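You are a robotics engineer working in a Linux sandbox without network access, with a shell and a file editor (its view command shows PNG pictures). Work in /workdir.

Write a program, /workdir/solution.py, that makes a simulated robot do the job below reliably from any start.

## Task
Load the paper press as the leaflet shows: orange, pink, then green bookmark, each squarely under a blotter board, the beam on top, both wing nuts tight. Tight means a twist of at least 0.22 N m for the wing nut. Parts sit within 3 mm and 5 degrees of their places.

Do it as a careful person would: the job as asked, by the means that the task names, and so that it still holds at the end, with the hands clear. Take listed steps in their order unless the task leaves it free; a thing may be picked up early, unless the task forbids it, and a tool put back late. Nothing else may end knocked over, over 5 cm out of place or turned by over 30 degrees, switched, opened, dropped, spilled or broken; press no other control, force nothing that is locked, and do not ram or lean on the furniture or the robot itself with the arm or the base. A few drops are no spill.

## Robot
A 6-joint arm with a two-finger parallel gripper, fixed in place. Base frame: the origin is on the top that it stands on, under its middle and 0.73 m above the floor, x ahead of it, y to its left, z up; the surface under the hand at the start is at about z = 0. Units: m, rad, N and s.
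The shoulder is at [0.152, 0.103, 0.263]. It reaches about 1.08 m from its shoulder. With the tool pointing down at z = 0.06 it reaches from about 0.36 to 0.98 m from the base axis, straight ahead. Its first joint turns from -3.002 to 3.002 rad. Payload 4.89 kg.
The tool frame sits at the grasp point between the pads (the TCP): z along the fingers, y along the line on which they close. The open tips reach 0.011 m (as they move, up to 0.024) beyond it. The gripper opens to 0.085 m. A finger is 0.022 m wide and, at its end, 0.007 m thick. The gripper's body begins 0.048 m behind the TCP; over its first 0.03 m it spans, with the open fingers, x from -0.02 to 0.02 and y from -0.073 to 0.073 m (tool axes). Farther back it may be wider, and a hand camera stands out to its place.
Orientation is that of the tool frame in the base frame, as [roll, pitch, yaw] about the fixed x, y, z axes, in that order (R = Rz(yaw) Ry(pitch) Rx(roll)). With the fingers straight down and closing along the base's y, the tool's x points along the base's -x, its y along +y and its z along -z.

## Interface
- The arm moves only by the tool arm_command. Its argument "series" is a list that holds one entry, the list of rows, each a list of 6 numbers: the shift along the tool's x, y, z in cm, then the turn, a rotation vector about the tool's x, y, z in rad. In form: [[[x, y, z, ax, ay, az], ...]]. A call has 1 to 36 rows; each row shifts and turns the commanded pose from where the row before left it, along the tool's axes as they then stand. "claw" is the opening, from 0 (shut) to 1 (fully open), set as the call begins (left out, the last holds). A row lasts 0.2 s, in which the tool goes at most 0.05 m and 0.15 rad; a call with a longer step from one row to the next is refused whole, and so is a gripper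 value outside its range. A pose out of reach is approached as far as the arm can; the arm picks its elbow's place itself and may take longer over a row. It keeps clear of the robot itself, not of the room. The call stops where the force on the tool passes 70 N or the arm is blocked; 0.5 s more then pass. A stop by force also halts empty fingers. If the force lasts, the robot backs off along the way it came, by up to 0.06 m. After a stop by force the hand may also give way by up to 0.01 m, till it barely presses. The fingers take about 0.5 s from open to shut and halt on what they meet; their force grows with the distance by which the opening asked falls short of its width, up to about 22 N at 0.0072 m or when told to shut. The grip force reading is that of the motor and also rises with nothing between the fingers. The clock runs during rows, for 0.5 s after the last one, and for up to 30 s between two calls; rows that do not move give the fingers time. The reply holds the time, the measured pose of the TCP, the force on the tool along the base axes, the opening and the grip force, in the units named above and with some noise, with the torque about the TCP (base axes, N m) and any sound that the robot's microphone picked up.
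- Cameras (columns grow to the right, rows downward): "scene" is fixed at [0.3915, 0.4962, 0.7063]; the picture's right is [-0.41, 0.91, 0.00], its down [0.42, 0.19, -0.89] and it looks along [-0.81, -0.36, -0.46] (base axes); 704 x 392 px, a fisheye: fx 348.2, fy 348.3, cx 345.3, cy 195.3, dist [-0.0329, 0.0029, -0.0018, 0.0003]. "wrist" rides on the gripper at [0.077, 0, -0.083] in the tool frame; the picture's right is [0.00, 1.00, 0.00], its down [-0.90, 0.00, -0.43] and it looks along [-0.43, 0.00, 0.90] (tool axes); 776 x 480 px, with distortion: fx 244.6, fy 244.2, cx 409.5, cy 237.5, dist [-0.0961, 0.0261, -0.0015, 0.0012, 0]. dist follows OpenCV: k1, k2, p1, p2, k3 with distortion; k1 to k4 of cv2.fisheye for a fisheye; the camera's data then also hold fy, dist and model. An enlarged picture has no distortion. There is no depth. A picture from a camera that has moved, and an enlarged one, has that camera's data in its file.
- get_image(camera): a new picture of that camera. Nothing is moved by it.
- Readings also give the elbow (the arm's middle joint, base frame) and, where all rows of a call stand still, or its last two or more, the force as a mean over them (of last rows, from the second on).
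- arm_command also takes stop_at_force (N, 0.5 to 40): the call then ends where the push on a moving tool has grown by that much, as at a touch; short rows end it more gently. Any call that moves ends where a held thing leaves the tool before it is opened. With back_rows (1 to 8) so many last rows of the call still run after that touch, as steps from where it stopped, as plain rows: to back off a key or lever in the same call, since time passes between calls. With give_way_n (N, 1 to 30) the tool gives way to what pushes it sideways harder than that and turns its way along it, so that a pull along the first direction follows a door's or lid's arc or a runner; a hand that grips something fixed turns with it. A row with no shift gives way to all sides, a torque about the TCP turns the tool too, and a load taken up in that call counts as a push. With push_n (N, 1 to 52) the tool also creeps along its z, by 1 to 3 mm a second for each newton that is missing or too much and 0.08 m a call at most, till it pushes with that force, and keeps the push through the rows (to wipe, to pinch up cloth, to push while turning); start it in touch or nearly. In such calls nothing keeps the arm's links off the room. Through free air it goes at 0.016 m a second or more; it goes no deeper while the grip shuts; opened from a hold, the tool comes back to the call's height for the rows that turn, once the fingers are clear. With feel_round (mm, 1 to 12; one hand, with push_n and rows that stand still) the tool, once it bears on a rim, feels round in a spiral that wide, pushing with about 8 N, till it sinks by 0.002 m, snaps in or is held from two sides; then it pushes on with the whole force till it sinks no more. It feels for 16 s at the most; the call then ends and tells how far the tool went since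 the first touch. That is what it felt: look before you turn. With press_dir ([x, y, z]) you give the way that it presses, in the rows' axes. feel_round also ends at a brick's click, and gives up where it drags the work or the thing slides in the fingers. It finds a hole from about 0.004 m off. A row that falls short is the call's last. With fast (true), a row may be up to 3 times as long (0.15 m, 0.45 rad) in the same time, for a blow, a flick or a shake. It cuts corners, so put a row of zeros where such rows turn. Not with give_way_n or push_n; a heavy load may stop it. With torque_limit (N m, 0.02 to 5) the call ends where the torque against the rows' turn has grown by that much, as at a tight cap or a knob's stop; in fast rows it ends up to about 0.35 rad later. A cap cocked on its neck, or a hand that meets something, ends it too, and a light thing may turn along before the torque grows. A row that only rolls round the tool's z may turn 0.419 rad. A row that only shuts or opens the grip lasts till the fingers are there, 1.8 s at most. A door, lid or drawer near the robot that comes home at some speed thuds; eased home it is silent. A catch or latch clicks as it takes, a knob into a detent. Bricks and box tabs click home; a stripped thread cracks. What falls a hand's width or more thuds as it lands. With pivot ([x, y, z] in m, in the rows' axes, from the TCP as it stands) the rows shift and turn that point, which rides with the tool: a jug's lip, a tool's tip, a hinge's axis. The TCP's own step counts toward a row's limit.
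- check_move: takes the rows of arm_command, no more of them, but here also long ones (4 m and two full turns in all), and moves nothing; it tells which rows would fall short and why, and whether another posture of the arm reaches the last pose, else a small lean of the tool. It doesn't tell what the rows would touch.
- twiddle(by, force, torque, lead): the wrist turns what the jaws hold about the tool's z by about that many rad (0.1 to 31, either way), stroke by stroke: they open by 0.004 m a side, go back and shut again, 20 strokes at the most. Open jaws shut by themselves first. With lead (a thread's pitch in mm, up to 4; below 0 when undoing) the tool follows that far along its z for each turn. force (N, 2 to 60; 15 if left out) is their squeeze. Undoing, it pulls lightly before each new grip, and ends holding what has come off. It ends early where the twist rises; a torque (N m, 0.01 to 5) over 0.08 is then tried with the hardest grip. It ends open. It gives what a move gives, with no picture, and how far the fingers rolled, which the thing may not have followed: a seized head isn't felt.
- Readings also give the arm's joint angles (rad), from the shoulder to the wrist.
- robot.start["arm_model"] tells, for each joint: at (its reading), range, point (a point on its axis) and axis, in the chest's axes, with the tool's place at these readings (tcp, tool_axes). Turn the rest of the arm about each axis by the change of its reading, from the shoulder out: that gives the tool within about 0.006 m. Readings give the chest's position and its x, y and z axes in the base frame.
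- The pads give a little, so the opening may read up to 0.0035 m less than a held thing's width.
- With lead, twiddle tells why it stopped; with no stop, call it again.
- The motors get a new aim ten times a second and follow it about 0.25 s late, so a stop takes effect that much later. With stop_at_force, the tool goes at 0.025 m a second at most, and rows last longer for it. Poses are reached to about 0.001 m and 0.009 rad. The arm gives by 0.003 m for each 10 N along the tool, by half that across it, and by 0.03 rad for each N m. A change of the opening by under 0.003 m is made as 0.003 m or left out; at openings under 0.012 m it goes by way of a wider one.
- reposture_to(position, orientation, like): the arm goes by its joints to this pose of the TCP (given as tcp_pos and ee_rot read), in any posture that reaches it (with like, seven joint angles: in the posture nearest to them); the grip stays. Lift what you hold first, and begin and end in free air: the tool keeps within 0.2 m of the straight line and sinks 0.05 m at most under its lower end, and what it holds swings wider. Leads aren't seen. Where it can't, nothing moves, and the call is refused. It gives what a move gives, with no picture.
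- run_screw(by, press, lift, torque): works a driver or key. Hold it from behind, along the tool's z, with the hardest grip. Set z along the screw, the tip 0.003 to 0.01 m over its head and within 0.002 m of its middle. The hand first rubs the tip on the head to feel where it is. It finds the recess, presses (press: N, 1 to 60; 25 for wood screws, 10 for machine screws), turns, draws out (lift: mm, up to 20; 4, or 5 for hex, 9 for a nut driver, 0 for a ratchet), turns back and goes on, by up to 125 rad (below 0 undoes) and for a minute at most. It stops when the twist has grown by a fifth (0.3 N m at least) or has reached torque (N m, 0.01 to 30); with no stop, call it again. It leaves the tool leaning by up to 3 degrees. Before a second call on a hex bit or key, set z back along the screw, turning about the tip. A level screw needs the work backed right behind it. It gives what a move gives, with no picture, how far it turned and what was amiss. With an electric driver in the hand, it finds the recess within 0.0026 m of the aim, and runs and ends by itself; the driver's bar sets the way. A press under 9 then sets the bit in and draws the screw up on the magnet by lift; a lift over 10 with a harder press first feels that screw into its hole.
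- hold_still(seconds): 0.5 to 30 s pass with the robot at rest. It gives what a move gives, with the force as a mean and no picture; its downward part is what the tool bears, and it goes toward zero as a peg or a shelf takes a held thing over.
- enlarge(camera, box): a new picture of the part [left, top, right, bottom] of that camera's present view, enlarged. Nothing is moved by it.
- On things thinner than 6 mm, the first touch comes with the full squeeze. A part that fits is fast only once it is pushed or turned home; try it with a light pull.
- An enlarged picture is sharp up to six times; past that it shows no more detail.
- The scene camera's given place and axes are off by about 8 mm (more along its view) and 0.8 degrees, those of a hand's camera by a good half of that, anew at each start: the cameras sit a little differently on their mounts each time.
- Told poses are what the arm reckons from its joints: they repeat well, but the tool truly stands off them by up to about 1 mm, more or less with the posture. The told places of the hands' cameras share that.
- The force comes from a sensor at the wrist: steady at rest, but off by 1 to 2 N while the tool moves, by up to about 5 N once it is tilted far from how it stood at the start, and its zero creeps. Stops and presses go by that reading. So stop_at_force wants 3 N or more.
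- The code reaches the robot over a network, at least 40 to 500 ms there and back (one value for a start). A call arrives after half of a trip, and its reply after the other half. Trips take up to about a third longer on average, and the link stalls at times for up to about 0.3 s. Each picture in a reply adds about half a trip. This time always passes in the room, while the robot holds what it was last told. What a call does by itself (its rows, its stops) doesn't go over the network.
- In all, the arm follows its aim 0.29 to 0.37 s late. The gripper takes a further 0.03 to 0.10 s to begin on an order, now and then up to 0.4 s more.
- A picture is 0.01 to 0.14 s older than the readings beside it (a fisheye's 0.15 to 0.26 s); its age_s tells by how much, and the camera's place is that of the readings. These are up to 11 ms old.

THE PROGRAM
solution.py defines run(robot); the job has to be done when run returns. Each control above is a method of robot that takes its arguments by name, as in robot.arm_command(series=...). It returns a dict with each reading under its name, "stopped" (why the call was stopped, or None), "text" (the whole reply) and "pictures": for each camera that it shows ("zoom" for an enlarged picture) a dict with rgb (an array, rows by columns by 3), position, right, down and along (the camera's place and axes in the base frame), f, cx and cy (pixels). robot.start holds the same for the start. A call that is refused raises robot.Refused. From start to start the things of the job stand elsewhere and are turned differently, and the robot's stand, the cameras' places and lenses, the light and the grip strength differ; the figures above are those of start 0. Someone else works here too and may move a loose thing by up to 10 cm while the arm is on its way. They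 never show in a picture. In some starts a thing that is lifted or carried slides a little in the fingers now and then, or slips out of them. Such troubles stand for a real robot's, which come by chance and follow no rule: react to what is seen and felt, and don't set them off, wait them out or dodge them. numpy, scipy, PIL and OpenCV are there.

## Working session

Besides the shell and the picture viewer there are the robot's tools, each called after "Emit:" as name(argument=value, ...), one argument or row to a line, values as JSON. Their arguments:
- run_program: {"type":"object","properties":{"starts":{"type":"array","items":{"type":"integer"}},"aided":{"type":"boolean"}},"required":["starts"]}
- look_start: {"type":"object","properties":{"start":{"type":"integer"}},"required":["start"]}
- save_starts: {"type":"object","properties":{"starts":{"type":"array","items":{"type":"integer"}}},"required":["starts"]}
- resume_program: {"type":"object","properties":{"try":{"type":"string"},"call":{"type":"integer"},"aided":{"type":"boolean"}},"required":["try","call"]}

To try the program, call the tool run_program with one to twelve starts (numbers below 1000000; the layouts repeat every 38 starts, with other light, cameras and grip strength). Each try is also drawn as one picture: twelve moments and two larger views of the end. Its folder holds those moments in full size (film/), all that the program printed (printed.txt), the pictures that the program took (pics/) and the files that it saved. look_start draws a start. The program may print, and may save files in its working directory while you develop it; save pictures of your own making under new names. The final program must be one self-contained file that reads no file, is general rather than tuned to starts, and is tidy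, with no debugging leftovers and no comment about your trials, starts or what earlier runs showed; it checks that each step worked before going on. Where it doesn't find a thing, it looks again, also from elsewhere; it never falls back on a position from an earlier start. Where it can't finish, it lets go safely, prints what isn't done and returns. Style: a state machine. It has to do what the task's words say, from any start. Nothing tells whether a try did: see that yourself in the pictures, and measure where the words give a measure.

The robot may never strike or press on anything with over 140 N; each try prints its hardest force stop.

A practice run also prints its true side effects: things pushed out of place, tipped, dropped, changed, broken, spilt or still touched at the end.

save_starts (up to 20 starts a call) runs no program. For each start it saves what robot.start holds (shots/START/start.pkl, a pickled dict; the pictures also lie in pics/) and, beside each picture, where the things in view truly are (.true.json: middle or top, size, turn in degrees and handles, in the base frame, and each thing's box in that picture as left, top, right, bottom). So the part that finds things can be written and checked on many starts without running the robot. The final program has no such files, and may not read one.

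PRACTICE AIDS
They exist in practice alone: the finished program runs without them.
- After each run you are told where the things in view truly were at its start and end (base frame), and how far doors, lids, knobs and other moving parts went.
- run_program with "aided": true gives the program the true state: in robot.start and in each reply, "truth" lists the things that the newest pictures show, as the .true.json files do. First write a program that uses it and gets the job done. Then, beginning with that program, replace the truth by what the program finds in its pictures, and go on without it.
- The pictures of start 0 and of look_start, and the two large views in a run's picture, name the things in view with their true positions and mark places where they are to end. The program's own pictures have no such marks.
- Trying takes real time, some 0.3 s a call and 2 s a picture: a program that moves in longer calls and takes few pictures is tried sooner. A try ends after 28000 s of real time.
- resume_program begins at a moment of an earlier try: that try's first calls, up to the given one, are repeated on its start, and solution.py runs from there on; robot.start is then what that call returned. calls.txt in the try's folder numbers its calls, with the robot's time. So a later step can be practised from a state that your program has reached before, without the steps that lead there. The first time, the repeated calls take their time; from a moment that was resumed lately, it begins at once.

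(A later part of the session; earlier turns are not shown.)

```bash
cd /workdir; ls; wc -l src/*.py dev/*.py; cat build.py; cat src/10_geom.py
```

```text
build.py
dev
pics
runs
shots
solution.py
src
start0
tab.py
  160 src/10_geom.py
  375 src/20_vision.py
  144 src/30_nuts.py
  175 src/40_arm.py
  107 src/50_plan.py
  419 src/60_job.py
   57 dev/base.py
   27 dev/lib.py
   48 dev/meas.py
   23 dev/meas2.py
   40 dev/meas3.py
   18 dev/mont.py
    3 dev/show.py
   10 dev/sub.py
   15 dev/t_a.py
   21 dev/t_b.py
   17 dev/t_c.py
   31 dev/t_cal.py
   31 dev/t_plan.py
   86 dev/trace.py
   29 dev/x_cal.py
   14 dev/x_free.py
   22 dev/x_reach.py
   17 dev/x_stick.py
   21 dev/x_thread.py
 1910 total
"""build.py [extra.py ...] [RUN:call] : solution.py = src/*.py (+ test drivers) (+ state to resume from)"""
import sys,glob,pickle,base64,zlib
s=''.join(open(f).read() for f in sorted(glob.glob('/workdir/src/*.py')))
for a in sys.argv[1:]:
    if ':' in a:
        run,call=a.split(':'); S=[x for x in pickle.load(open(f'/workdir/runs/{run}/states.pkl','rb')) if x[0]==int(call)][-1]
        print('resume',S[:2]); s+='\nimport pickle,base64,zlib\n_RESUME=pickle.loads(zlib.decompress(base64.b64decode(%r)))\n'%base64.b64encode(zlib.compress(pickle.dumps(S)))
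for f in sys.argv[1:]:
    if ':' not in f: s+='\n\n'+open(f).read()
open('/workdir/solution.py','w').write(s)
compile(s,'solution.py','exec')
print(len(s.splitlines()),'lines')
import copy
import functools
import itertools

import cv2
import numpy as np

MM = 0.001
X, Y, Z = np.eye(3)

# Sizes of the parts: length, width, thickness.  A flat part's frame sits in the middle
# of its top face, x along it.  A nut's frame sits under its hub, x along the wings.
SIZE = {
    "base": (0.250, 0.090, 0.030),
    "board": (0.226, 0.056, 0.008),
    "beam": (0.230, 0.044, 0.018),
    "beam rest": (0.240, 0.110, 0.008),
    "orange": (0.150, 0.050, 0.002),
    "pink": (0.150, 0.050, 0.002),
    "green": (0.150, 0.050, 0.002),
}
BOOKMARKS = ("orange", "pink", "green")
FIXTURES = ("base", "press", "beam rest")
STACK = ("orange", "board", "pink", "board", "green", "board", "beam")
OUTLINE = (0.152, 0.0503)       # the frame printed on each blotter
STUD_X, STUD_TOP, STUD_R, HOLE_R = 0.097, 0.062, 0.004, 0.005
STUDS = np.array([(STUD_X, 0, STUD_TOP), (-STUD_X, 0, STUD_TOP)])
RAIL_TOP = 0.016
HUB_R, HUB_H = 0.009, 0.011
WING_T = 0.0038
WING = MM * np.array([(6.0, 2.2), (13.0, 3.1), (20.0, 11.6), (20.5, 13.0), (20.5, 17.5), (20.2, 19.5),
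                      (19.0, 21.2), (17.0, 22.0), (14.0, 22.0), (12.5, 21.5), (11.3, 20.5), (6.0, 10.5)])
NUT_MIDDLE = np.array([0, 0, 0.0105])

FULL_OPENING = 0.085
WRIST_BACK = 0.242              # from the TCP back to the wrist's middle
CLEAR_HEIGHT = 0.13             # the TCP's height at which a held part passes over the studs
STILL = [0.0] * 6


# ---------------------------------------------------------------- geometry

def turn(rotvec):
    return cv2.Rodrigues(np.asarray(rotvec, float))[0]


def rotvec_of(rotation):
    return cv2.Rodrigues(np.ascontiguousarray(rotation))[0].ravel()


def pose(position=(0, 0, 0), rotation=None):
    frame = np.eye(4)
    frame[:3, 3] = position
    if rotation is not None:
        frame[:3, :3] = rotation
    return frame


def flat_pose(position, yaw):
    return pose(position, turn(Z * yaw))


def inverse(frame):
    return pose(-frame[:3, :3].T @ frame[:3, 3], frame[:3, :3].T)


def apply(frame, points):
    return np.asarray(points) @ frame[:3, :3].T + frame[:3, 3]


def shifted(frame, offset):
    return pose(frame[:3, 3] + offset, frame[:3, :3])


def nudged(frame, change):
    """The frame after a small shift and turn along its own axes."""
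    return frame @ pose(change[:3], turn(change[3:]))


def change_between(a, b):
    """The shift and turn along a's axes that lead to b."""
    step = inverse(a) @ b
    return np.concatenate([step[:3, 3], rotvec_of(step[:3, :3])])


def unit(vector):
    return vector / (np.linalg.norm(vector, axis=-1, keepdims=True) + 1e-12)


def wrap(angle, period=2 * np.pi):
    return (angle + period / 2) % period - period / 2


def yaw_of(frame):
    return np.arctan2(frame[1, 0], frame[0, 0])


def tilt_of(frame):
    return np.arccos(np.clip(frame[2, 2], -1, 1))


def apart(a, b):
    """Distance between two frames, seen from above."""
    return np.linalg.norm(a[:2, 3] - b[:2, 3])


def same_way_round(frame, way=Y):
    """The parts look alike end for end; this is the frame whose x runs nearer to that way."""
    return frame if frame[:3, 0] @ way >= 0 else frame @ flat_pose((0, 0, 0), np.pi)


def rotation_between(a, b):
    """The shortest turn that takes direction a to direction b."""
    axis = np.cross(a, b)
    return turn(unit(axis) * np.arctan2(np.linalg.norm(axis), a @ b))


def pointing_down(yaw, lean=0.0):
    """Tool axes with x (the camera's side) toward yaw; lean > 0 lowers the camera."""
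    return turn(Z * yaw) @ np.diag([1.0, -1.0, -1.0]) @ turn(-Y * lean)


def box_corners(low, high):
    return np.array([(x, y, z) for x in (low[0], high[0]) for y in (low[1], high[1])
                     for z in (low[2], high[2])])


def part_box(kind):
    length, width, thickness = SIZE[kind]
    return (-length / 2, -width / 2, -thickness), (length / 2, width / 2, 0.0)


def around(frame, kind, margin):
    """The corners of a box that holds a flat part with a margin."""
    low, high = part_box(kind)
    return apply(frame, box_corners(np.subtract(low, (margin, margin, 0)), np.add(high, (margin, margin, 0))))


def stack_height(layers):
    return sum(SIZE[kind][2] for kind in STACK[:layers])


def finger_reach(opening):
    """How far the fingertips stand beyond the TCP; they swing on an arc."""
    return np.sqrt(0.05715 ** 2 - (opening / 2 - 0.0049) ** 2) - 0.0326


def hand_boxes(opening):
    """The gripper as boxes (low corner, high corner) in the tool frame, pads first."""
    tip, inner = finger_reach(opening), opening / 2
    one_side = [((-0.011, inner, tip - 0.038), (0.011, inner + 0.0075, tip)),
                ((-0.008, inner, tip - 0.038), (0.008, inner + 0.016, tip - 0.020)),
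                ((-0.014, inner, tip - 0.058), (0.014, inner + 0.032, tip - 0.038)),
                ((-0.020, 0.005, -0.080), (0.020, inner + 0.014, tip - 0.038)),
                ((-0.014, 0.020, -0.095), (0.014, max(0.069, inner + 0.032), tip - 0.058))]
    boxes = []
    for low, high in one_side:
        boxes += [(low, high), ((low[0], -high[1], low[2]), (high[0], -low[1], high[2]))]
    return boxes + [((-0.031, -0.040, -0.100), (0.031, 0.040, -0.062)),
                    ((-0.038, -0.040, -0.150), (0.038, 0.040, -0.100))]
```

```bash
cd /workdir; cat src/20_vision.py
```

```text
# ---------------------------------------------------------------- pictures

class Camera:
    """What is learnt about the hand camera: its error on the mount and its colour cast."""

    def __init__(self):
        self.mount = np.zeros(6)
        self.cast = np.zeros(3)


class View:
    """One picture of the hand camera, with the tool's pose when it was taken."""

    def __init__(self, picture, camera, tool, opening):
        self.camera, self.tool = camera, tool
        self.rgb = np.asarray(picture["rgb"], np.float32)
        left, _, right = np.linalg.svd(np.array([picture[k] for k in ("right", "down", "along")]).T)
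        self.told = pose(picture["position"], left @ right)
        self.focal = np.array([picture["f"], picture.get("fy", picture["f"])], float)
        self.centre = np.array([picture["cx"], picture["cy"]], float) - 0.5
        self.dist = picture.get("dist")
        self.hidden = np.zeros(self.rgb.shape[:2], np.uint8)
        for low, high in hand_boxes(opening)[:-1]:
            self.hide(apply(tool, box_corners(low, high)))

    @property
    def frame(self):
        return nudged(self.told, self.camera.mount)

    def project(self, points):
        local = apply(inverse(self.frame), points)
        xy = np.clip(local[..., :2] / np.maximum(local[..., 2:], 1e-3), -4, 4)
        if self.dist is not None:
            k1, k2, p1, p2, k3 = self.dist
            x, y = xy[..., 0], xy[..., 1]
            r2 = x * x + y * y
            gain = 1 + r2 * (k1 + r2 * (k2 + r2 * k3))
            xy = np.stack([x * gain + 2 * p1 * x * y + p2 * (r2 + 2 * x * x),
                           y * gain + p1 * (r2 + 2 * y * y) + 2 * p2 * x * y], -1)
        return xy * self.focal + self.centre

    def sample(self, image, pixels):
        grid = np.asarray(pixels, np.float32).reshape(len(pixels), -1, 2)
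        values = cv2.remap(image, grid, None, cv2.INTER_LINEAR, borderMode=cv2.BORDER_REPLICATE)
        return values.reshape(pixels.shape[:-1] + image.shape[2:])

    def hide(self, points):
        """Marks what a convex body covers in the picture."""
        blends = np.linspace(0, 1, 5)[:, None, None, None]
        points = (points[:, None] * blends + points[None] * (1 - blends)).reshape(-1, 3)
        hull = cv2.convexHull(np.round(self.project(points)).astype(np.int32))
        cv2.fillConvexPoly(self.hidden, hull, 1)
        cv2.polylines(self.hidden, [hull], True, 1, 5)

    def sees(self, pixels, margin=3):
        height, width = self.hidden.shape
        inside = ((pixels >= margin) & (pixels <= (width - 1 - margin, height - 1 - margin))).all(-1)
        index = np.clip(np.round(pixels), 0, (width - 1, height - 1)).astype(int)
        return inside & (self.hidden[index[..., 1], index[..., 0]] == 0)

    def colour(self, rgb):
        """Logarithmic colour without the camera's cast."""
        return np.log(rgb + 8) - self.camera.cast

    def from_above(self, middle, half, height, step):
        """The plane at that height, redrawn as a map: colours, what is seen, the points."""
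        xs, ys = (np.arange(c - h, c + h, step) for c, h in zip(middle[:2], np.broadcast_to(half, 2)))
        points = np.stack([*np.meshgrid(xs, ys), np.full((len(ys), len(xs)), height)], -1)
        pixels = self.project(points)
        blur = 0.45 * step * self.focal[0] / max(self.frame[2, 3] - height, 0.05)
        smooth = cv2.GaussianBlur(self.rgb, (0, 0), max(blur, 0.5))
        return self.sample(smooth, pixels), self.sees(pixels), points


# ---------------------------------------------------------------- edge models

STEP, LINE = 0, 1


class Edges:
    """Points on a flat part's edges, each with the way off the part's face, its sort
    (a step in colour or a printed line) and the side or hole that it belongs to."""

    def __init__(self):
        self.rows, self.groups = [], 0

    def add(self, points, ways, sort, span):
        for point, way in zip(points, ways):
            self.rows.append((*point, *way, sort, span, self.groups))
        self.groups += 1
        table = np.array(self.rows)
        self.points, self.ways = table[:, :3], table[:, 3:6]
        self.sort, self.span, self.group = table[:, 6], table[:, 7], table[:, 8].astype(int)
        return self

    def rectangle(self, length, width, sort=STEP):
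        for way, along, reach, run, count in ((Y, X, width, length, 22), (X, Y, length, width, 10)):
            steps = np.linspace(-1, 1, count)[:, None] * (run / 2 - 0.005)
            for side in (-1, 1):
                self.add(side * way * reach / 2 + steps * along, [side * way] * count, sort, 1.8)
        return self

    def circles(self, x, y, z, radius, outward):
        angles = np.arange(12) * np.pi / 6
        rays = np.stack([np.cos(angles), np.sin(angles), 0 * angles], 1)
        for side in (-1, 1):
            self.add((side * x, y, z) + radius * rays, rays if outward else -rays, STEP, 0.4)
        return self

    def seen_in(self, view, frame):
        """The points, their pixels, the normals there and the pixels for each mm."""
        world, ways = apply(frame, self.points), self.ways @ frame[:3, :3].T
        pixels = view.project(world)
        along = view.project(world + MM * np.cross(frame[:3, 2], ways)) - pixels
        across = view.project(world + MM * ways) - pixels
        normals = unit(along[:, ::-1] * (1, -1))
        scale = (across * normals).sum(1)
        return (self.points, pixels, normals * np.sign(scale)[:, None], np.abs(scale) + 1e-6,
                along * self.span[:, None], self.sort, self.group)


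MODEL = {kind: Edges().rectangle(*SIZE[kind][:2]) for kind in SIZE}
MODEL["base"] = Edges().rectangle(0.2484, 0.0886).rectangle(*OUTLINE, LINE)     # its edges are rounded
MODEL["board"].rectangle(*OUTLINE, LINE).circles(STUD_X, 0, 0, HOLE_R, False)
MODEL["beam"].circles(STUD_X, 0, 0, HOLE_R, False)
MODEL["outline"] = Edges().rectangle(*OUTLINE, LINE)


class PressEdges(Edges):
    """The base's rim, as far as a stack of that height leaves it in sight, and the tops of the studs."""

    def __init__(self, height):
        super().__init__()
        self.height = height
        self.rectangle(0.2484, 0.0886).circles(STUD_X, 0, STUD_TOP, 0.00305, True)

    def seen_in(self, view, frame):
        eye = apply(inverse(frame), view.frame[:3, 3])
        hidden = np.zeros(len(self.points), bool)
        for z in np.linspace(0, self.height, 6):
            passing = self.points + (eye - self.points) * z / eye[2]
            hidden |= (np.abs(passing[:, :2]) < (0.117, 0.031 if z < 0.032 else 0.025)).all(1)
        hidden &= self.points[:, 2] == 0
        return tuple(column[~hidden] for column in super().seen_in(view, frame))


class Matches:
    """Where the edges of a model are found in one picture, within reach (mm) of a pose."""

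    def __init__(self, view, model, frame, reach):
        self.view = view
        self.points, pixels, self.normals, self.scale, along, sort, self.group = model.seen_in(view, frame)
        self.visible = view.sees(pixels)
        window = np.maximum(reach * self.scale, 1.5)
        limit = np.ceil(window[self.visible].max(initial=2)) + 8
        steps = np.arange(-limit, limit + 0.1, 0.5)
        grid = (pixels[:, None, None] + steps[:, None, None] * self.normals[:, None, None]
                + np.linspace(-1, 1, 5)[:, None] * along[:, None, None])
        profile = view.sample(view.rgb, grid).mean(2)
        profile = cv2.GaussianBlur(profile, (9, 1), 1.5)
        light = profile.mean(2)
        slope = np.gradient(profile, axis=1) * 2
        change = np.sqrt(slope.mean(2) ** 2 + 5 * slope.var(2))
        side = int(np.clip(2.4 * np.median(self.scale), 4, 10))
        valley = np.minimum(np.roll(light, side, 1), np.roll(light, -side, 1)) - light
        is_line = (sort == LINE)[:, None]
        response = np.where(is_line, -light, change)
        strength = np.where(is_line, valley / 2, change)
        peak = (response >= np.roll(response, 1, 1)) & (response > np.roll(response, -1, 1))
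        strength = np.where(peak & (np.abs(steps) <= window[:, None]), strength, 0)
        floor = 0.8 + 0.008 * light[:, len(steps) // 2]
        share = np.where(is_line, 0.8, 0.45)
        good = strength >= np.maximum(share * strength.max(1, keepdims=True), floor[:, None])
        first = np.clip(good.argmax(1), 1, len(steps) - 2)
        a, b, c = (response[np.arange(len(first)), first + k] for k in (-1, 0, 1))
        offset = steps[first] + 0.25 * (a - c) / np.minimum(a - 2 * b + c, -1e-6)
        self.found = self.visible & good.any(1)
        self.targets = pixels + np.where(self.found, offset, 0)[:, None] * self.normals

    def errors(self, frame):
        """How far each edge point lies off its find, in pixels."""
        return ((self.view.project(apply(frame, self.points)) - self.targets) * self.normals).sum(1)

    def agree(self, frame, tolerance=0.5):
        return self.found & (np.abs(self.errors(frame)) < np.maximum(tolerance * self.scale, 0.9))


def robust_solve(errors_of, spreads, softness, rounds=4):
    """Parameters that make the errors small.  spreads tell how far each may stray from 0;
    errors well beyond softness count as outliers."""
    spreads = np.asarray(spreads, float)
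    x, free = np.zeros(len(spreads)), np.flatnonzero(spreads)
    errors = errors_of(x)
    jacobian = np.stack([(errors_of(1e-5 * np.eye(len(x))[i]) - errors) / 1e-5 for i in free], 1)
    for _ in range(rounds):
        weights = 1 / (1 + (errors / softness) ** 2) ** 2
        normal = jacobian.T @ (jacobian * weights[:, None]) + np.diag(spreads[free] ** -2.0)
        x[free] -= np.linalg.solve(normal, jacobian.T @ (weights * errors) + x[free] / spreads[free] ** 2)
        errors = errors_of(x)
    return x


LYING = (0.02, 0.02, 0, 0, 0, 0.2)              # slides and turns in its plane only
LEVEL = (0.02, 0.02, 0.01, 0, 0, 0.2)           # and may lie higher or lower
FREE = (0.02, 0.02, 0.01, 0.1, 0.1, 0.2)
HELD = (0.02, 0.005, 0.01, 0.005, 0.1, 0.05)    # the pads leave it little room to roll


class Fit:
    """A model laid on the pictures, with the share of its edges that they bear out."""

    def __init__(self, views, model, frame, freedom, reaches=(5, 3, 1.5, 1)):
        for reach in reaches:
            matches = [Matches(view, model, frame, reach) for view in views]
            softness = np.concatenate([np.maximum(0.5 * reach * m.scale, 0.7)[m.found] for m in matches])
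            if len(softness) < 12:
                break
            frame = nudged(frame, robust_solve(
                lambda x: np.concatenate([m.errors(nudged(frame, x))[m.found] for m in matches]),
                freedom, softness))
        self.frame = frame
        self.matches = [Matches(view, model, frame, 1.2) for view in views]
        visible = np.concatenate([m.visible for m in self.matches])
        agree = np.concatenate([m.agree(frame) for m in self.matches])
        group = np.concatenate([m.group for m in self.matches])
        self.seen = visible.mean() if len(visible) else 0.0
        self.score = agree.sum() / max(visible.sum(), 1)
        counts = np.bincount(group, visible)
        shares = np.bincount(group, agree) / np.maximum(counts, 1)
        self.sides, self.rim = shares[counts > 4], shares[:4][counts[:4] > 4]


# ---------------------------------------------------------------- finding flat parts

def edge_field(rgb, seen):
    """Edge strength (0 to 1) times the doubled direction of the edge, as two planes."""
    colour = np.log(rgb + 12)
    colour = 3 * colour - 2 * colour.mean(2, keepdims=True)
    dx, dy = (cv2.Sobel(colour, cv2.CV_32F, i, 1 - i) / 8 for i in (1, 0))
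    field = np.stack([(dx * dx - dy * dy).mean(2), (2 * dx * dy).mean(2)], -1)
    field /= (dx * dx + dy * dy).mean(2)[..., None] + 0.025 ** 2
    field *= cv2.erode(seen.astype(np.uint8), np.ones((3, 3)))[..., None]
    return cv2.GaussianBlur(field, (0, 0), 1.0)


def search(view, model, middle, half, height, count):
    """Likely poses of a part that lies flat at about that height, the best first."""
    step = 0.002
    rgb, seen, points = view.from_above(middle, np.add(half, 0.13), height, step)
    field = edge_field(rgb, seen)
    size = [cv2.getOptimalDFTSize(n + 70) for n in seen.shape]
    spectrum = np.fft.fft2(field[..., 0] + 1j * field[..., 1], size)
    weight = 1 / np.sqrt(np.bincount(model.group))[model.group]
    best, best_yaw = np.full(seen.shape, -1.0), np.zeros(seen.shape)
    for yaw in np.radians(np.arange(0, 180, 2.5)):
        rotation = turn(Z * yaw)
        spots = np.round(model.points @ rotation.T / step).astype(int)
        ways = model.ways @ rotation.T
        pattern = np.zeros(size, np.complex64)
        np.add.at(pattern, (spots[:, 1], spots[:, 0]), weight * (ways[:, 0] + 1j * ways[:, 1]) ** 2)
        score = np.fft.ifft2(spectrum * np.fft.fft2(pattern).conj()).real[:seen.shape[0], :seen.shape[1]]
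        best_yaw[score > best] = yaw
        best = np.maximum(best, score)
    best[(np.abs(points[..., :2] - middle[:2]) > half).any(-1)] = -1
    poses = []
    for _ in range(count):
        row, column = np.unravel_index(best.argmax(), best.shape)
        poses.append(flat_pose(points[row, column], best_yaw[row, column]))
        cv2.circle(best, (int(column), int(row)), 5, -1, -1)
    return poses


def bookmark_kind(colours):
    """The bookmark that most of these logarithmic colours speak for, or None."""
    red, green, blue = colours.T
    votes = {"green": (green - red > 0.08) & (green - blue > 0.025),
             "pink": (red - green > 0.06) & (blue - green > 0.04),
             "orange": (red - green > -0.02) & (red - blue > 0.35) & (green - blue > 0.15)}
    kind = max(votes, key=lambda name: votes[name].sum())
    not_glaring = (colours.min(1) < np.log(205)).sum()
    return kind if votes[kind].sum() > max(0.4 * not_glaring, 3) else None


def face_colours(view, frame, xs, ys):
    """The colours that the picture shows at a grid of points on a part's top face."""
    pixels = view.project(apply(frame, [(x, y, 0) for x in xs for y in ys]))
    return view.colour(view.sample(view.rgb, pixels)[view.sees(pixels)])


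def looks_like(kind, view, frame):
    """Whether the colours inside a fitted outline are those of that kind of part."""
    face = face_colours(view, frame, np.linspace(-0.068, 0.068, 15), np.linspace(-0.018, 0.018, 5))
    if len(face) < 15:
        return False
    if kind in BOOKMARKS:
        return bookmark_kind(face) == kind
    if kind in ("base", "board"):
        return np.median(face[:, 2] - face[:, 0]) > -0.15 and bookmark_kind(face) is None
    return kind != "beam" or np.median(face[:, 0] - face[:, 1]) > -0.03


def has_holes(view, frame):
    """Whether the picture is dark where a board or the beam has its holes."""
    spots = np.array([-0.0015, 0, 0.0015])
    ends = [(face_colours(view, frame, x + spots, spots), face_colours(view, frame, x + spots, (-0.012, 0.012)))
            for x in (-STUD_X, STUD_X)]
    return all(np.median(hole) < np.median(wood) - 0.2 for hole, wood in ends if len(hole) and len(wood))


def convincing(kind, view, fit):
    if fit.seen < 0.5 or len(fit.rim) < 3 or not looks_like(kind, view, fit.frame):
        return False
    if kind in BOOKMARKS:
        return fit.score > 0.72 and fit.rim.min() > 0.3
    outlined = (fit.rim < 0.3).sum() <= 1 and (fit.score > 0.6 or fit.rim.mean() > 0.8)
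    return outlined and (kind in FIXTURES or has_holes(view, fit.frame) or (kind == "board" and fit.score > 0.78))


def fit_part(view, kind, seed):
    """A flat part fitted from a seed: level where that suits the picture, else aslant."""
    level = Fit([view], MODEL[kind], seed, LEVEL)
    if level.score > 0.88 or kind in FIXTURES:
        return level
    aslant = Fit([view], MODEL[kind], level.frame, FREE, (8, 5, 5, 3, 1.5, 1))
    return aslant if aslant.score > level.score + 0.1 else level


def find_parts(view, kind, middle, half, heights):
    """All parts of a kind that the picture shows around a place, the clearest first."""
    fits = [fit_part(view, kind, seed) for height in heights
            for seed in search(view, MODEL[kind], np.asarray(middle), half, height, 12)
            if looks_like(kind, view, seed)]
    distinct = []
    for fit in sorted(fits, key=lambda fit: -fit.score):
        if (convincing(kind, view, fit) and -0.006 < fit.frame[2, 3] < 0.11
                and all(apart(fit.frame, other) > 0.025 for other in distinct)):
            distinct.append(same_way_round(fit.frame))
    return distinct


def colour_cast(view, middle):
    """The camera's colour cast, taken from the grey top around a place."""
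    rgb, seen, _ = view.from_above(middle, (0.3, 0.4), 0, 0.004)
    colour = np.log(rgb[seen] + 8)
    return np.median(colour - colour.mean(1, keepdims=True), 0)


def calibrate(camera, views, frame):
    """Finds the camera's error on its mount from pictures of the base's printed outline taken
    from several sides.  Gives the base's pose, or None where the pictures disagree."""
    matches, height = [], SIZE["base"][2]
    for view in views:
        seeds = search(view, MODEL["base"], frame[:3, 3], 0.03, height, 4)
        seeds = [Fit([view], MODEL["base"], same_way_round(seed, frame[:3, 0]), FREE, (8, 5, 3)).frame
                 for seed in seeds]
        best = max((Fit([view], MODEL["outline"], seed, FREE, (3, 1.5, 1)) for seed in seeds),
                   key=lambda fit: fit.score)
        if best.score > 0.8 and best.seen > 0.8 and best.sides.min() > 0.5:
            matches += best.matches
    if len(matches) < len(views) - 1:
        return None
    spreads = np.array([0.02, 0.02, 0.03, 0.04, 0.04, 0.04, 0.1, 0.1, 0.0005, 0, 0, 0.5])
    for softness in (50, 10, 2, 1, 1):
        mount = camera.mount.copy()
        frame = pose((*frame[:2, 3], height), frame[:3, :3])

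        def errors_of(x):
            camera.mount = mount + x[:6]
            return np.concatenate([m.errors(nudged(frame, x[6:]))[m.found] for m in matches])

        x = robust_solve(errors_of, spreads, softness)
        camera.mount, frame = mount + x[:6], nudged(frame, x[6:])
    return frame if all(m.agree(frame, 0.8).mean() > 0.7 for m in matches) else None
```

```bash
cd /workdir; cat src/30_nuts.py src/40_arm.py
```

```text
# ---------------------------------------------------------------- finding wing nuts

def nut_pieces():
    """The corners of the nut's three convex pieces: the hub and the two wings."""
    angles = np.arange(28) * np.pi / 14
    hub = [(r * np.cos(a), r * np.sin(a), z) for a in angles for r, z in ((HUB_R, 0), (HUB_R - 0.0003, HUB_H))]
    wings = [[(side * x, y, z) for x, z in WING for y in (-WING_T / 2, WING_T / 2)] for side in (-1, 1)]
    return [np.array(piece) for piece in (hub, *wings)]


NUT_PIECES = nut_pieces()
NUT_POINTS = np.vstack(NUT_PIECES)


class NutOutline:
    """The edge model of a nut: its silhouette, which depends on the view."""

    @staticmethod
    def seen_in(view, frame):
        scale = view.focal[0] * MM / apply(inverse(view.frame), frame[:3, 3])[2]
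        corners = [view.project(apply(frame, piece)).astype(np.float32) for piece in NUT_PIECES]
        orders = [cv2.convexHull(c, returnPoints=False).ravel() for c in corners]
        points, normals, groups = [], [], []
        for k, (piece, flat, order) in enumerate(zip(NUT_PIECES, corners, orders)):
            ring = np.append(order, order[0])
            runs = np.diff(flat[ring], axis=0)
            ends = np.append(0, np.cumsum(np.linalg.norm(runs, axis=1)))
            for at in np.arange(0.3 * scale, ends[-1], 1.2 * scale):
                i = np.searchsorted(ends, at) - 1
                share = (at - ends[i]) / (ends[i + 1] - ends[i])
                pixel = flat[ring[i]] + share * runs[i]
                if all(cv2.pointPolygonTest(corners[j][orders[j]], tuple(map(float, pixel)), True) < -0.7 * scale
                       for j in range(3) if j != k):
                    normal = unit(runs[i][::-1] * (1, -1))
                    points.append(piece[ring[i]] * (1 - share) + piece[ring[i + 1]] * share)
                    normals.append(normal * np.sign(normal @ (pixel - flat.mean(0))))
                    groups.append(k)
        points, normals = np.array(points), np.array(normals)
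        return (points, view.project(apply(frame, points)), normals, np.full(len(points), scale),
                0.3 * scale * normals[:, ::-1] * (1, -1), np.full(len(points), STEP), np.array(groups))


def brass_map(view, scale):
    """How much each pixel looks like a nut (0 to 1): brass, or a small glare beside brass.
    scale gives the pixels for each mm."""
    rgb = cv2.GaussianBlur(view.rgb, (0, 0), np.clip(0.2 * scale, 0.7, 1.3))
    red, green, blue = np.moveaxis(view.colour(rgb), -1, 0)
    yellow = np.minimum(2 * green - red - blue, 0.6 * (red - blue))
    brass = np.clip((yellow - 0.13) / 0.2, 0, 1) * np.clip((0.62 - (red - green)) / 0.08, 0, 1)
    brass[view.hidden > 0] = 0
    glare = np.clip((rgb[..., :2].min(2) - 228) / 12, 0, 1) * (rgb[..., 2] <= rgb[..., 0] + 4)
    count, labels, stats, _ = cv2.connectedComponentsWithStats((glare > 0).astype(np.uint8))
    beside = np.bincount(labels[cv2.dilate(brass, np.ones((5, 5))) > 0.7], minlength=count) > 0
    keep = beside & (stats[:, cv2.CC_STAT_AREA] < 520 * scale ** 2)
    return np.maximum(brass, glare * keep[labels]).astype(np.float32)


def brass_spots(view, middle, half, height):
    """Places where the picture shows a patch of brass of about a nut's size, the best first."""
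    scale = view.focal[0] * MM / (view.frame[2, 3] - height)
    _, seen, points = view.from_above(middle, half, height, 0.002)
    brass = cv2.GaussianBlur(brass_map(view, scale), (0, 0), max(scale, 0.5))
    patch = view.sample(brass, view.project(points)) * seen
    area, wider = (4 * cv2.boxFilter(patch, -1, (n, n), normalize=False) for n in (19, 33))      # in square mm
    density = cv2.GaussianBlur(patch, (0, 0), 5)
    merit = np.minimum(area, 400) - 1.5 * (wider - area)
    peaks = (density == cv2.dilate(density, np.ones((15, 15)))) & (area > 60) & (area < 750) & (merit > -150)
    return list(points[peaks][np.argsort(-merit[peaks])][:6])


class NutView:
    """A close picture reduced to the nut that lies nearest to a place."""

    def __init__(self, view, place):
        self.scale = view.focal[0] * MM / apply(inverse(view.frame), place)[2]
        brass = brass_map(view, self.scale)
        gap = np.ones((int(1.2 * self.scale) | 1,) * 2, np.uint8)
        joined = cv2.morphologyEx((brass > 0.5).astype(np.uint8), cv2.MORPH_CLOSE, gap)
        _, labels, stats, centres = cv2.connectedComponentsWithStats(joined)
        away = np.linalg.norm(centres - view.project(place), axis=1) / self.scale
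        area = stats[:, cv2.CC_STAT_AREA] / self.scale ** 2
        merit = np.where((area > 40) & (area < 1300), area.clip(0, 300) - 8 * away, -np.inf)
        merit[0] = -np.inf
        self.valid = np.isfinite(merit.max())
        best = merit.argmax()
        near = (np.linalg.norm(centres - centres[best], axis=1) < 18 * self.scale) & (area > 10) & (area < 1300)
        near[0] = False
        self.mask = near[labels].astype(np.uint8)
        self.view = copy.copy(view)
        self.view.rgb = np.dstack([200 * np.maximum(brass, cv2.erode(joined, np.ones((3, 3))))] * 3)
        self.shrink = min(1.0, 1.5 / self.scale)
        self.small, self.blind = (cv2.resize(m, None, fx=self.shrink, fy=self.shrink, interpolation=cv2.INTER_AREA) > 0
                                  for m in (self.mask, view.hidden))
        self.centre = np.argwhere(self.mask)[:, ::-1].mean(0) if self.valid else None

    def overlap(self, frame, centred=False):
        """The share of the silhouette of a nut at this pose that matches the picture."""
        drawn = np.zeros(self.small.shape, np.uint8)
        pixels = self.view.project(apply(frame, NUT_POINTS))
        if centred:
            pixels += self.centre - self.view.project(apply(frame, NUT_MIDDLE))
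        corners = np.round(((pixels + 0.5) * self.shrink - 0.5) * 16).astype(np.int32)
        for piece in np.split(corners, np.cumsum([len(p) for p in NUT_PIECES])[:-1]):
            cv2.fillConvexPoly(drawn, cv2.convexHull(piece), 1, shift=4)
        drawn = (drawn > 0) & ~self.blind
        return (drawn & self.small).sum() / max((drawn | self.small).sum(), 1)


NUT_FREE = (0.01, 0.01, 0.01, 0.4, 0.4, 0.4)


def fit_nut(close, seeds, freedom=NUT_FREE, reaches=(4, 3, 2, 1.5, 1, 0.7)):
    """The best fit of a nut to close pictures from these seeds, or None."""
    views = [c.view for c in close]
    fits = [Fit(views, NutOutline, seed, freedom, reaches) for seed in seeds]
    for fit in fits:
        fit.overlap = np.mean([c.overlap(fit.frame) for c in close])
    best = max(fits, key=lambda fit: fit.score + fit.overlap)
    return best if best.score > 0.55 and best.overlap > 0.55 else None


def find_nut(views, place):
    """The nut that two or more close pictures show near a place, however it lies."""
    close = [c for c in (NutView(view, place) for view in views) if c.valid]
    if len(close) < 2:
        return None
    place = place + robust_solve(
        lambda x: np.concatenate([c.view.project(place + x) - c.centre for c in close]), [0.03] * 3, 1e4)
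    guesses = []
    for tilt, spins in ((0, [0]), (30, [0, 45, 90, 135]), (60, [0, 30, 60, 90, 120, 150]),
                        (90, [-45, -22, 0, 22, 45, 90]), (120, [-25, 0, 25, 90]), (150, [0, 90]), (180, [0])):
        for spin in np.radians(spins):
            for yaw in np.radians(np.arange(0, 360 if tilt % 180 else 180, 15)):
                rotation = turn(Z * yaw) @ turn(X * np.radians(tilt)) @ turn(Z * spin)
                guesses.append(pose(place - rotation @ NUT_MIDDLE, rotation))
    merits = [sum(c.overlap(guess, centred=True) for c in close) for guess in guesses]
    fit = fit_nut(close, [guesses[i] for i in np.argsort(merits)[-8:]])
    if fit is not None and tilt_of(fit.frame) < 0.2:
        middle = apply(fit.frame, NUT_MIDDLE) - NUT_MIDDLE
        middle[2] *= abs(middle[2]) > 0.003         # it stands on the table
        fit = fit_nut(close, [flat_pose(middle, yaw_of(fit.frame))], LYING, (1.5, 1, 0.7)) or fit
    return fit


# ---------------------------------------------------------------- the arm

class Setback(Exception):
    """A step did not work out; the state machine decides what follows."""


def heading_and_swing(frame):
    """Splits a tool pose into the heading of its x and its lean away from straight down."""
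    heading = np.arctan2(frame[1, 0] + frame[0, 1], frame[0, 0] - frame[1, 1])
    return heading, rotvec_of(pointing_down(heading).T @ frame[:3, :3])


class Arm:
    """Moves the tool, works the gripper and takes pictures with the hand camera."""

    def __init__(self, robot):
        self.robot, self.camera = robot, Camera()
        self.note(robot.start)
        self.aim = self.tool
        model = robot.start["arm_model"]
        self.post = np.array(model["point"][0][:2])
        self.shoulder_height = robot.start["chest position"][2]
        self.side_offset = np.dot(model["axis"][1], np.subtract(model["tcp"], model["point"][0]))
        self.roll_zero = 0.0
        self.roll_zero = self.roll - self.roll_at(self.tool)
        self.first_view = self.view_of(robot.start)

    def note(self, reply):
        roll, pitch, yaw = reply["ee_rot"]
        self.tool = pose(reply["tcp_pos"], turn(Z * yaw) @ turn(Y * pitch) @ turn(X * roll))
        self.opening, self.squeeze = reply["gripper_width"], reply["grip_force"]
        self.force, self.torque = np.array(reply["ft_force"]), np.array(reply["wrist_torque"])
        self.roll, self.stopped, self.text = reply["joint angles"][-1], reply["stopped"], reply["text"]

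    @property
    def holds(self):
        return self.squeeze > 3 and self.opening > 0.002

    def roll_at(self, frame):
        """About where the last joint stands with the tool at this pose."""
        wrist = apply(frame, (0, 0, -WRIST_BACK))[:2] - self.post
        bearing = np.arctan2(wrist[1], wrist[0]) - np.arcsin(min(self.side_offset / np.linalg.norm(wrist), 1))
        return wrap(bearing - heading_and_swing(frame)[0] + self.roll_zero)

    def rows(self, start, target, step=0.045, turn_step=0.14):
        """Rows along a straight line; the tool turns the way round that its last joint allows."""
        (heading, swing), (last_heading, last_swing) = heading_and_swing(start), heading_and_swing(target)
        unrolled = self.roll_at(start) - self.roll_at(target)
        spin = unrolled + wrap(last_heading - heading - unrolled)
        shift = target[:3, 3] - start[:3, 3]
        count = int(np.ceil(max(np.linalg.norm(shift) / step,
                                (abs(spin) + np.linalg.norm(last_swing - swing)) / turn_step, 1)))
        frames = [pose(start[:3, 3] + t * shift,
                       pointing_down(heading + t * spin) @ turn(swing + t * (last_swing - swing)))
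                  for t in np.linspace(0, 1, count + 1)]
        return [change_between(a, b) for a, b in zip(frames, frames[1:])]

    def path(self, targets, *limits):
        return [row for a, b in zip((self.aim, *targets), targets) for row in self.rows(a, b, *limits)]

    @staticmethod
    def series(rows):
        return [np.round(np.multiply(rows, (100, 100, 100, 1, 1, 1)), 6).tolist()]

    def command(self, rows, opening=None, **options):
        """Runs rows (in m and rad); tells whether they ran to their end."""
        if opening is not None:
            options["claw"] = float(np.clip(opening / FULL_OPENING, 0, 1))
        for first in range(0, len(rows), 36):
            part = rows[first:first + 36]
            self.note(self.robot.arm_command(series=self.series(part), **options))
            for row in part:
                self.aim = nudged(self.aim, row)
            # The joints settle in small steps, so small errors are only partly believed.
            shift, twist = np.split(change_between(self.aim, self.tool), 2)
            self.aim = nudged(self.aim, [*shift * (0.7 if np.linalg.norm(shift) < 0.0015 else 1),
                                         *twist * (0.25 if np.linalg.norm(twist) < 0.014 else 1)])
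            if self.stopped or "out of reach" in self.text:
                return False
        return True

    def go(self, *targets, step=0.045, **options):
        return self.command(self.path(targets, step) + [STILL], **options)

    def reaches(self, *targets):
        """Whether the arm can go through these poses, asked without moving."""
        return "fall short" not in self.robot.check_move(series=self.series(self.path(targets, 0.2, 0.4)))["text"]

    def is_at(self, target, tolerance):
        shift, twist = np.split(change_between(self.tool, target), 2)
        return np.linalg.norm(shift) < tolerance and np.linalg.norm(twist) < 0.007 + 3 * tolerance

    def move(self, *targets, tolerance=0.003, slack=0.004, **options):
        """Goes through free air and corrects until the last pose is met; it may end off it by slack."""
        for _ in range(4):
            if not self.go(*targets, **options):
                if self.stopped:
                    raise Setback(self.stopped.split(";")[0])
                break
            targets = targets[-1:]
            if self.is_at(targets[0], tolerance):
                return
        if not self.is_at(targets[-1], slack):
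            raise Setback("a pose was not reached")

    def travel(self, target, **options):
        """Goes up, across above the studs, and down to a pose."""
        height = max(CLEAR_HEIGHT, min(self.tool[2, 3], target[2, 3]))
        over = [self.within_reach(shifted(frame, Z * (height - frame[2, 3])))
                for frame in (self.tool, target) if frame[2, 3] < height - 0.005]
        self.move(*over, target, **options)

    def visit(self, target, opening=None):
        """Goes to a place to look from, or near it."""
        self.travel(self.within_reach(target), slack=0.12, opening=opening)

    def way_in(self, grip):
        """The poses by which the open hand comes to a grip: from above, then along its fingers."""
        near = grip @ pose((0, 0, -0.04))
        return self.within_reach(shifted(near, 0.06 * Z)), near

    def can_come_to(self, grip):
        return abs(self.roll_at(grip)) < 2.95 and self.reaches(*self.way_in(grip), grip @ pose((0, 0, 0.001)))

    def come_to(self, grip, opening, short):
        """Goes most of the way to a grip."""
        above, near = self.way_in(grip)
        self.travel(above, opening=opening)
        self.move(near, grip @ pose((0, 0, -short)), step=0.03, tolerance=0.0008)

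    def lift(self, opening=None):
        """Raises a gripped thing slowly; the grip may be tightened once it is off its support."""
        self.move(self.tool @ pose((0, 0, -0.02)), step=0.007)
        self.move(shifted(self.tool, 0.02 * Z), self.within_reach(shifted(self.tool, 0.09 * Z)), step=0.025, opening=opening)

    def swing_toward(self, place):
        """Turns the arm round its post, which keeps the elbow off the robot's own mast."""
        offset = self.tool[:2, 3] - self.post
        self.move(shifted(self.tool, (*unit(place[:2] - self.post) * np.linalg.norm(offset) - offset, 0)))

    def feel(self, target, force=5.0, step=0.004):
        """Goes slowly toward a pose; tells whether something was touched on the way."""
        self.go(target, step=step, stop_at_force=force)
        if "left the tool" in self.text:
            raise Setback("the part left the fingers")
        return bool(self.stopped)

    def within_reach(self, frame):
        """The pose, moved in or out where the wrist would be too far from the post or too near."""
        wrist = apply(frame, (0, 0, -WRIST_BACK)) - (*self.post, self.shoulder_height)
        radius = np.linalg.norm(wrist[:2])
        farthest = 0.1 + np.sqrt(0.79 ** 2 - wrist[2] ** 2)
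        return shifted(frame, unit(wrist * (1, 1, 0)) * (np.clip(radius, 0.295, farthest) - radius))

    def grip(self, opening):
        self.command([STILL] * 3, opening)

    def view_of(self, reply):
        pictures = reply["pictures"]
        return View(pictures.get("zoom") or pictures["wrist"], self.camera, self.tool, self.opening)

    def look(self):
        return self.view_of(self.robot.get_image(camera="wrist"))

    def zoom(self, points):
        """An enlarged picture that holds these points."""
        then = self.first_view
        pixels = then.project(apply(then.tool @ inverse(self.tool), points))
        limit = np.array(then.rgb.shape[1::-1]) - 1
        low, high = np.clip(pixels.min(0) - 4, 0, limit - 80), np.clip(pixels.max(0) + 4, 80, limit)
        spare = np.maximum(80 - (high - low), 0) / 2
        box = np.concatenate([np.maximum(low - spare, 0), np.minimum(high + spare, limit)])
        return self.view_of(self.robot.enlarge(camera="wrist", box=[int(v) for v in box]))
```

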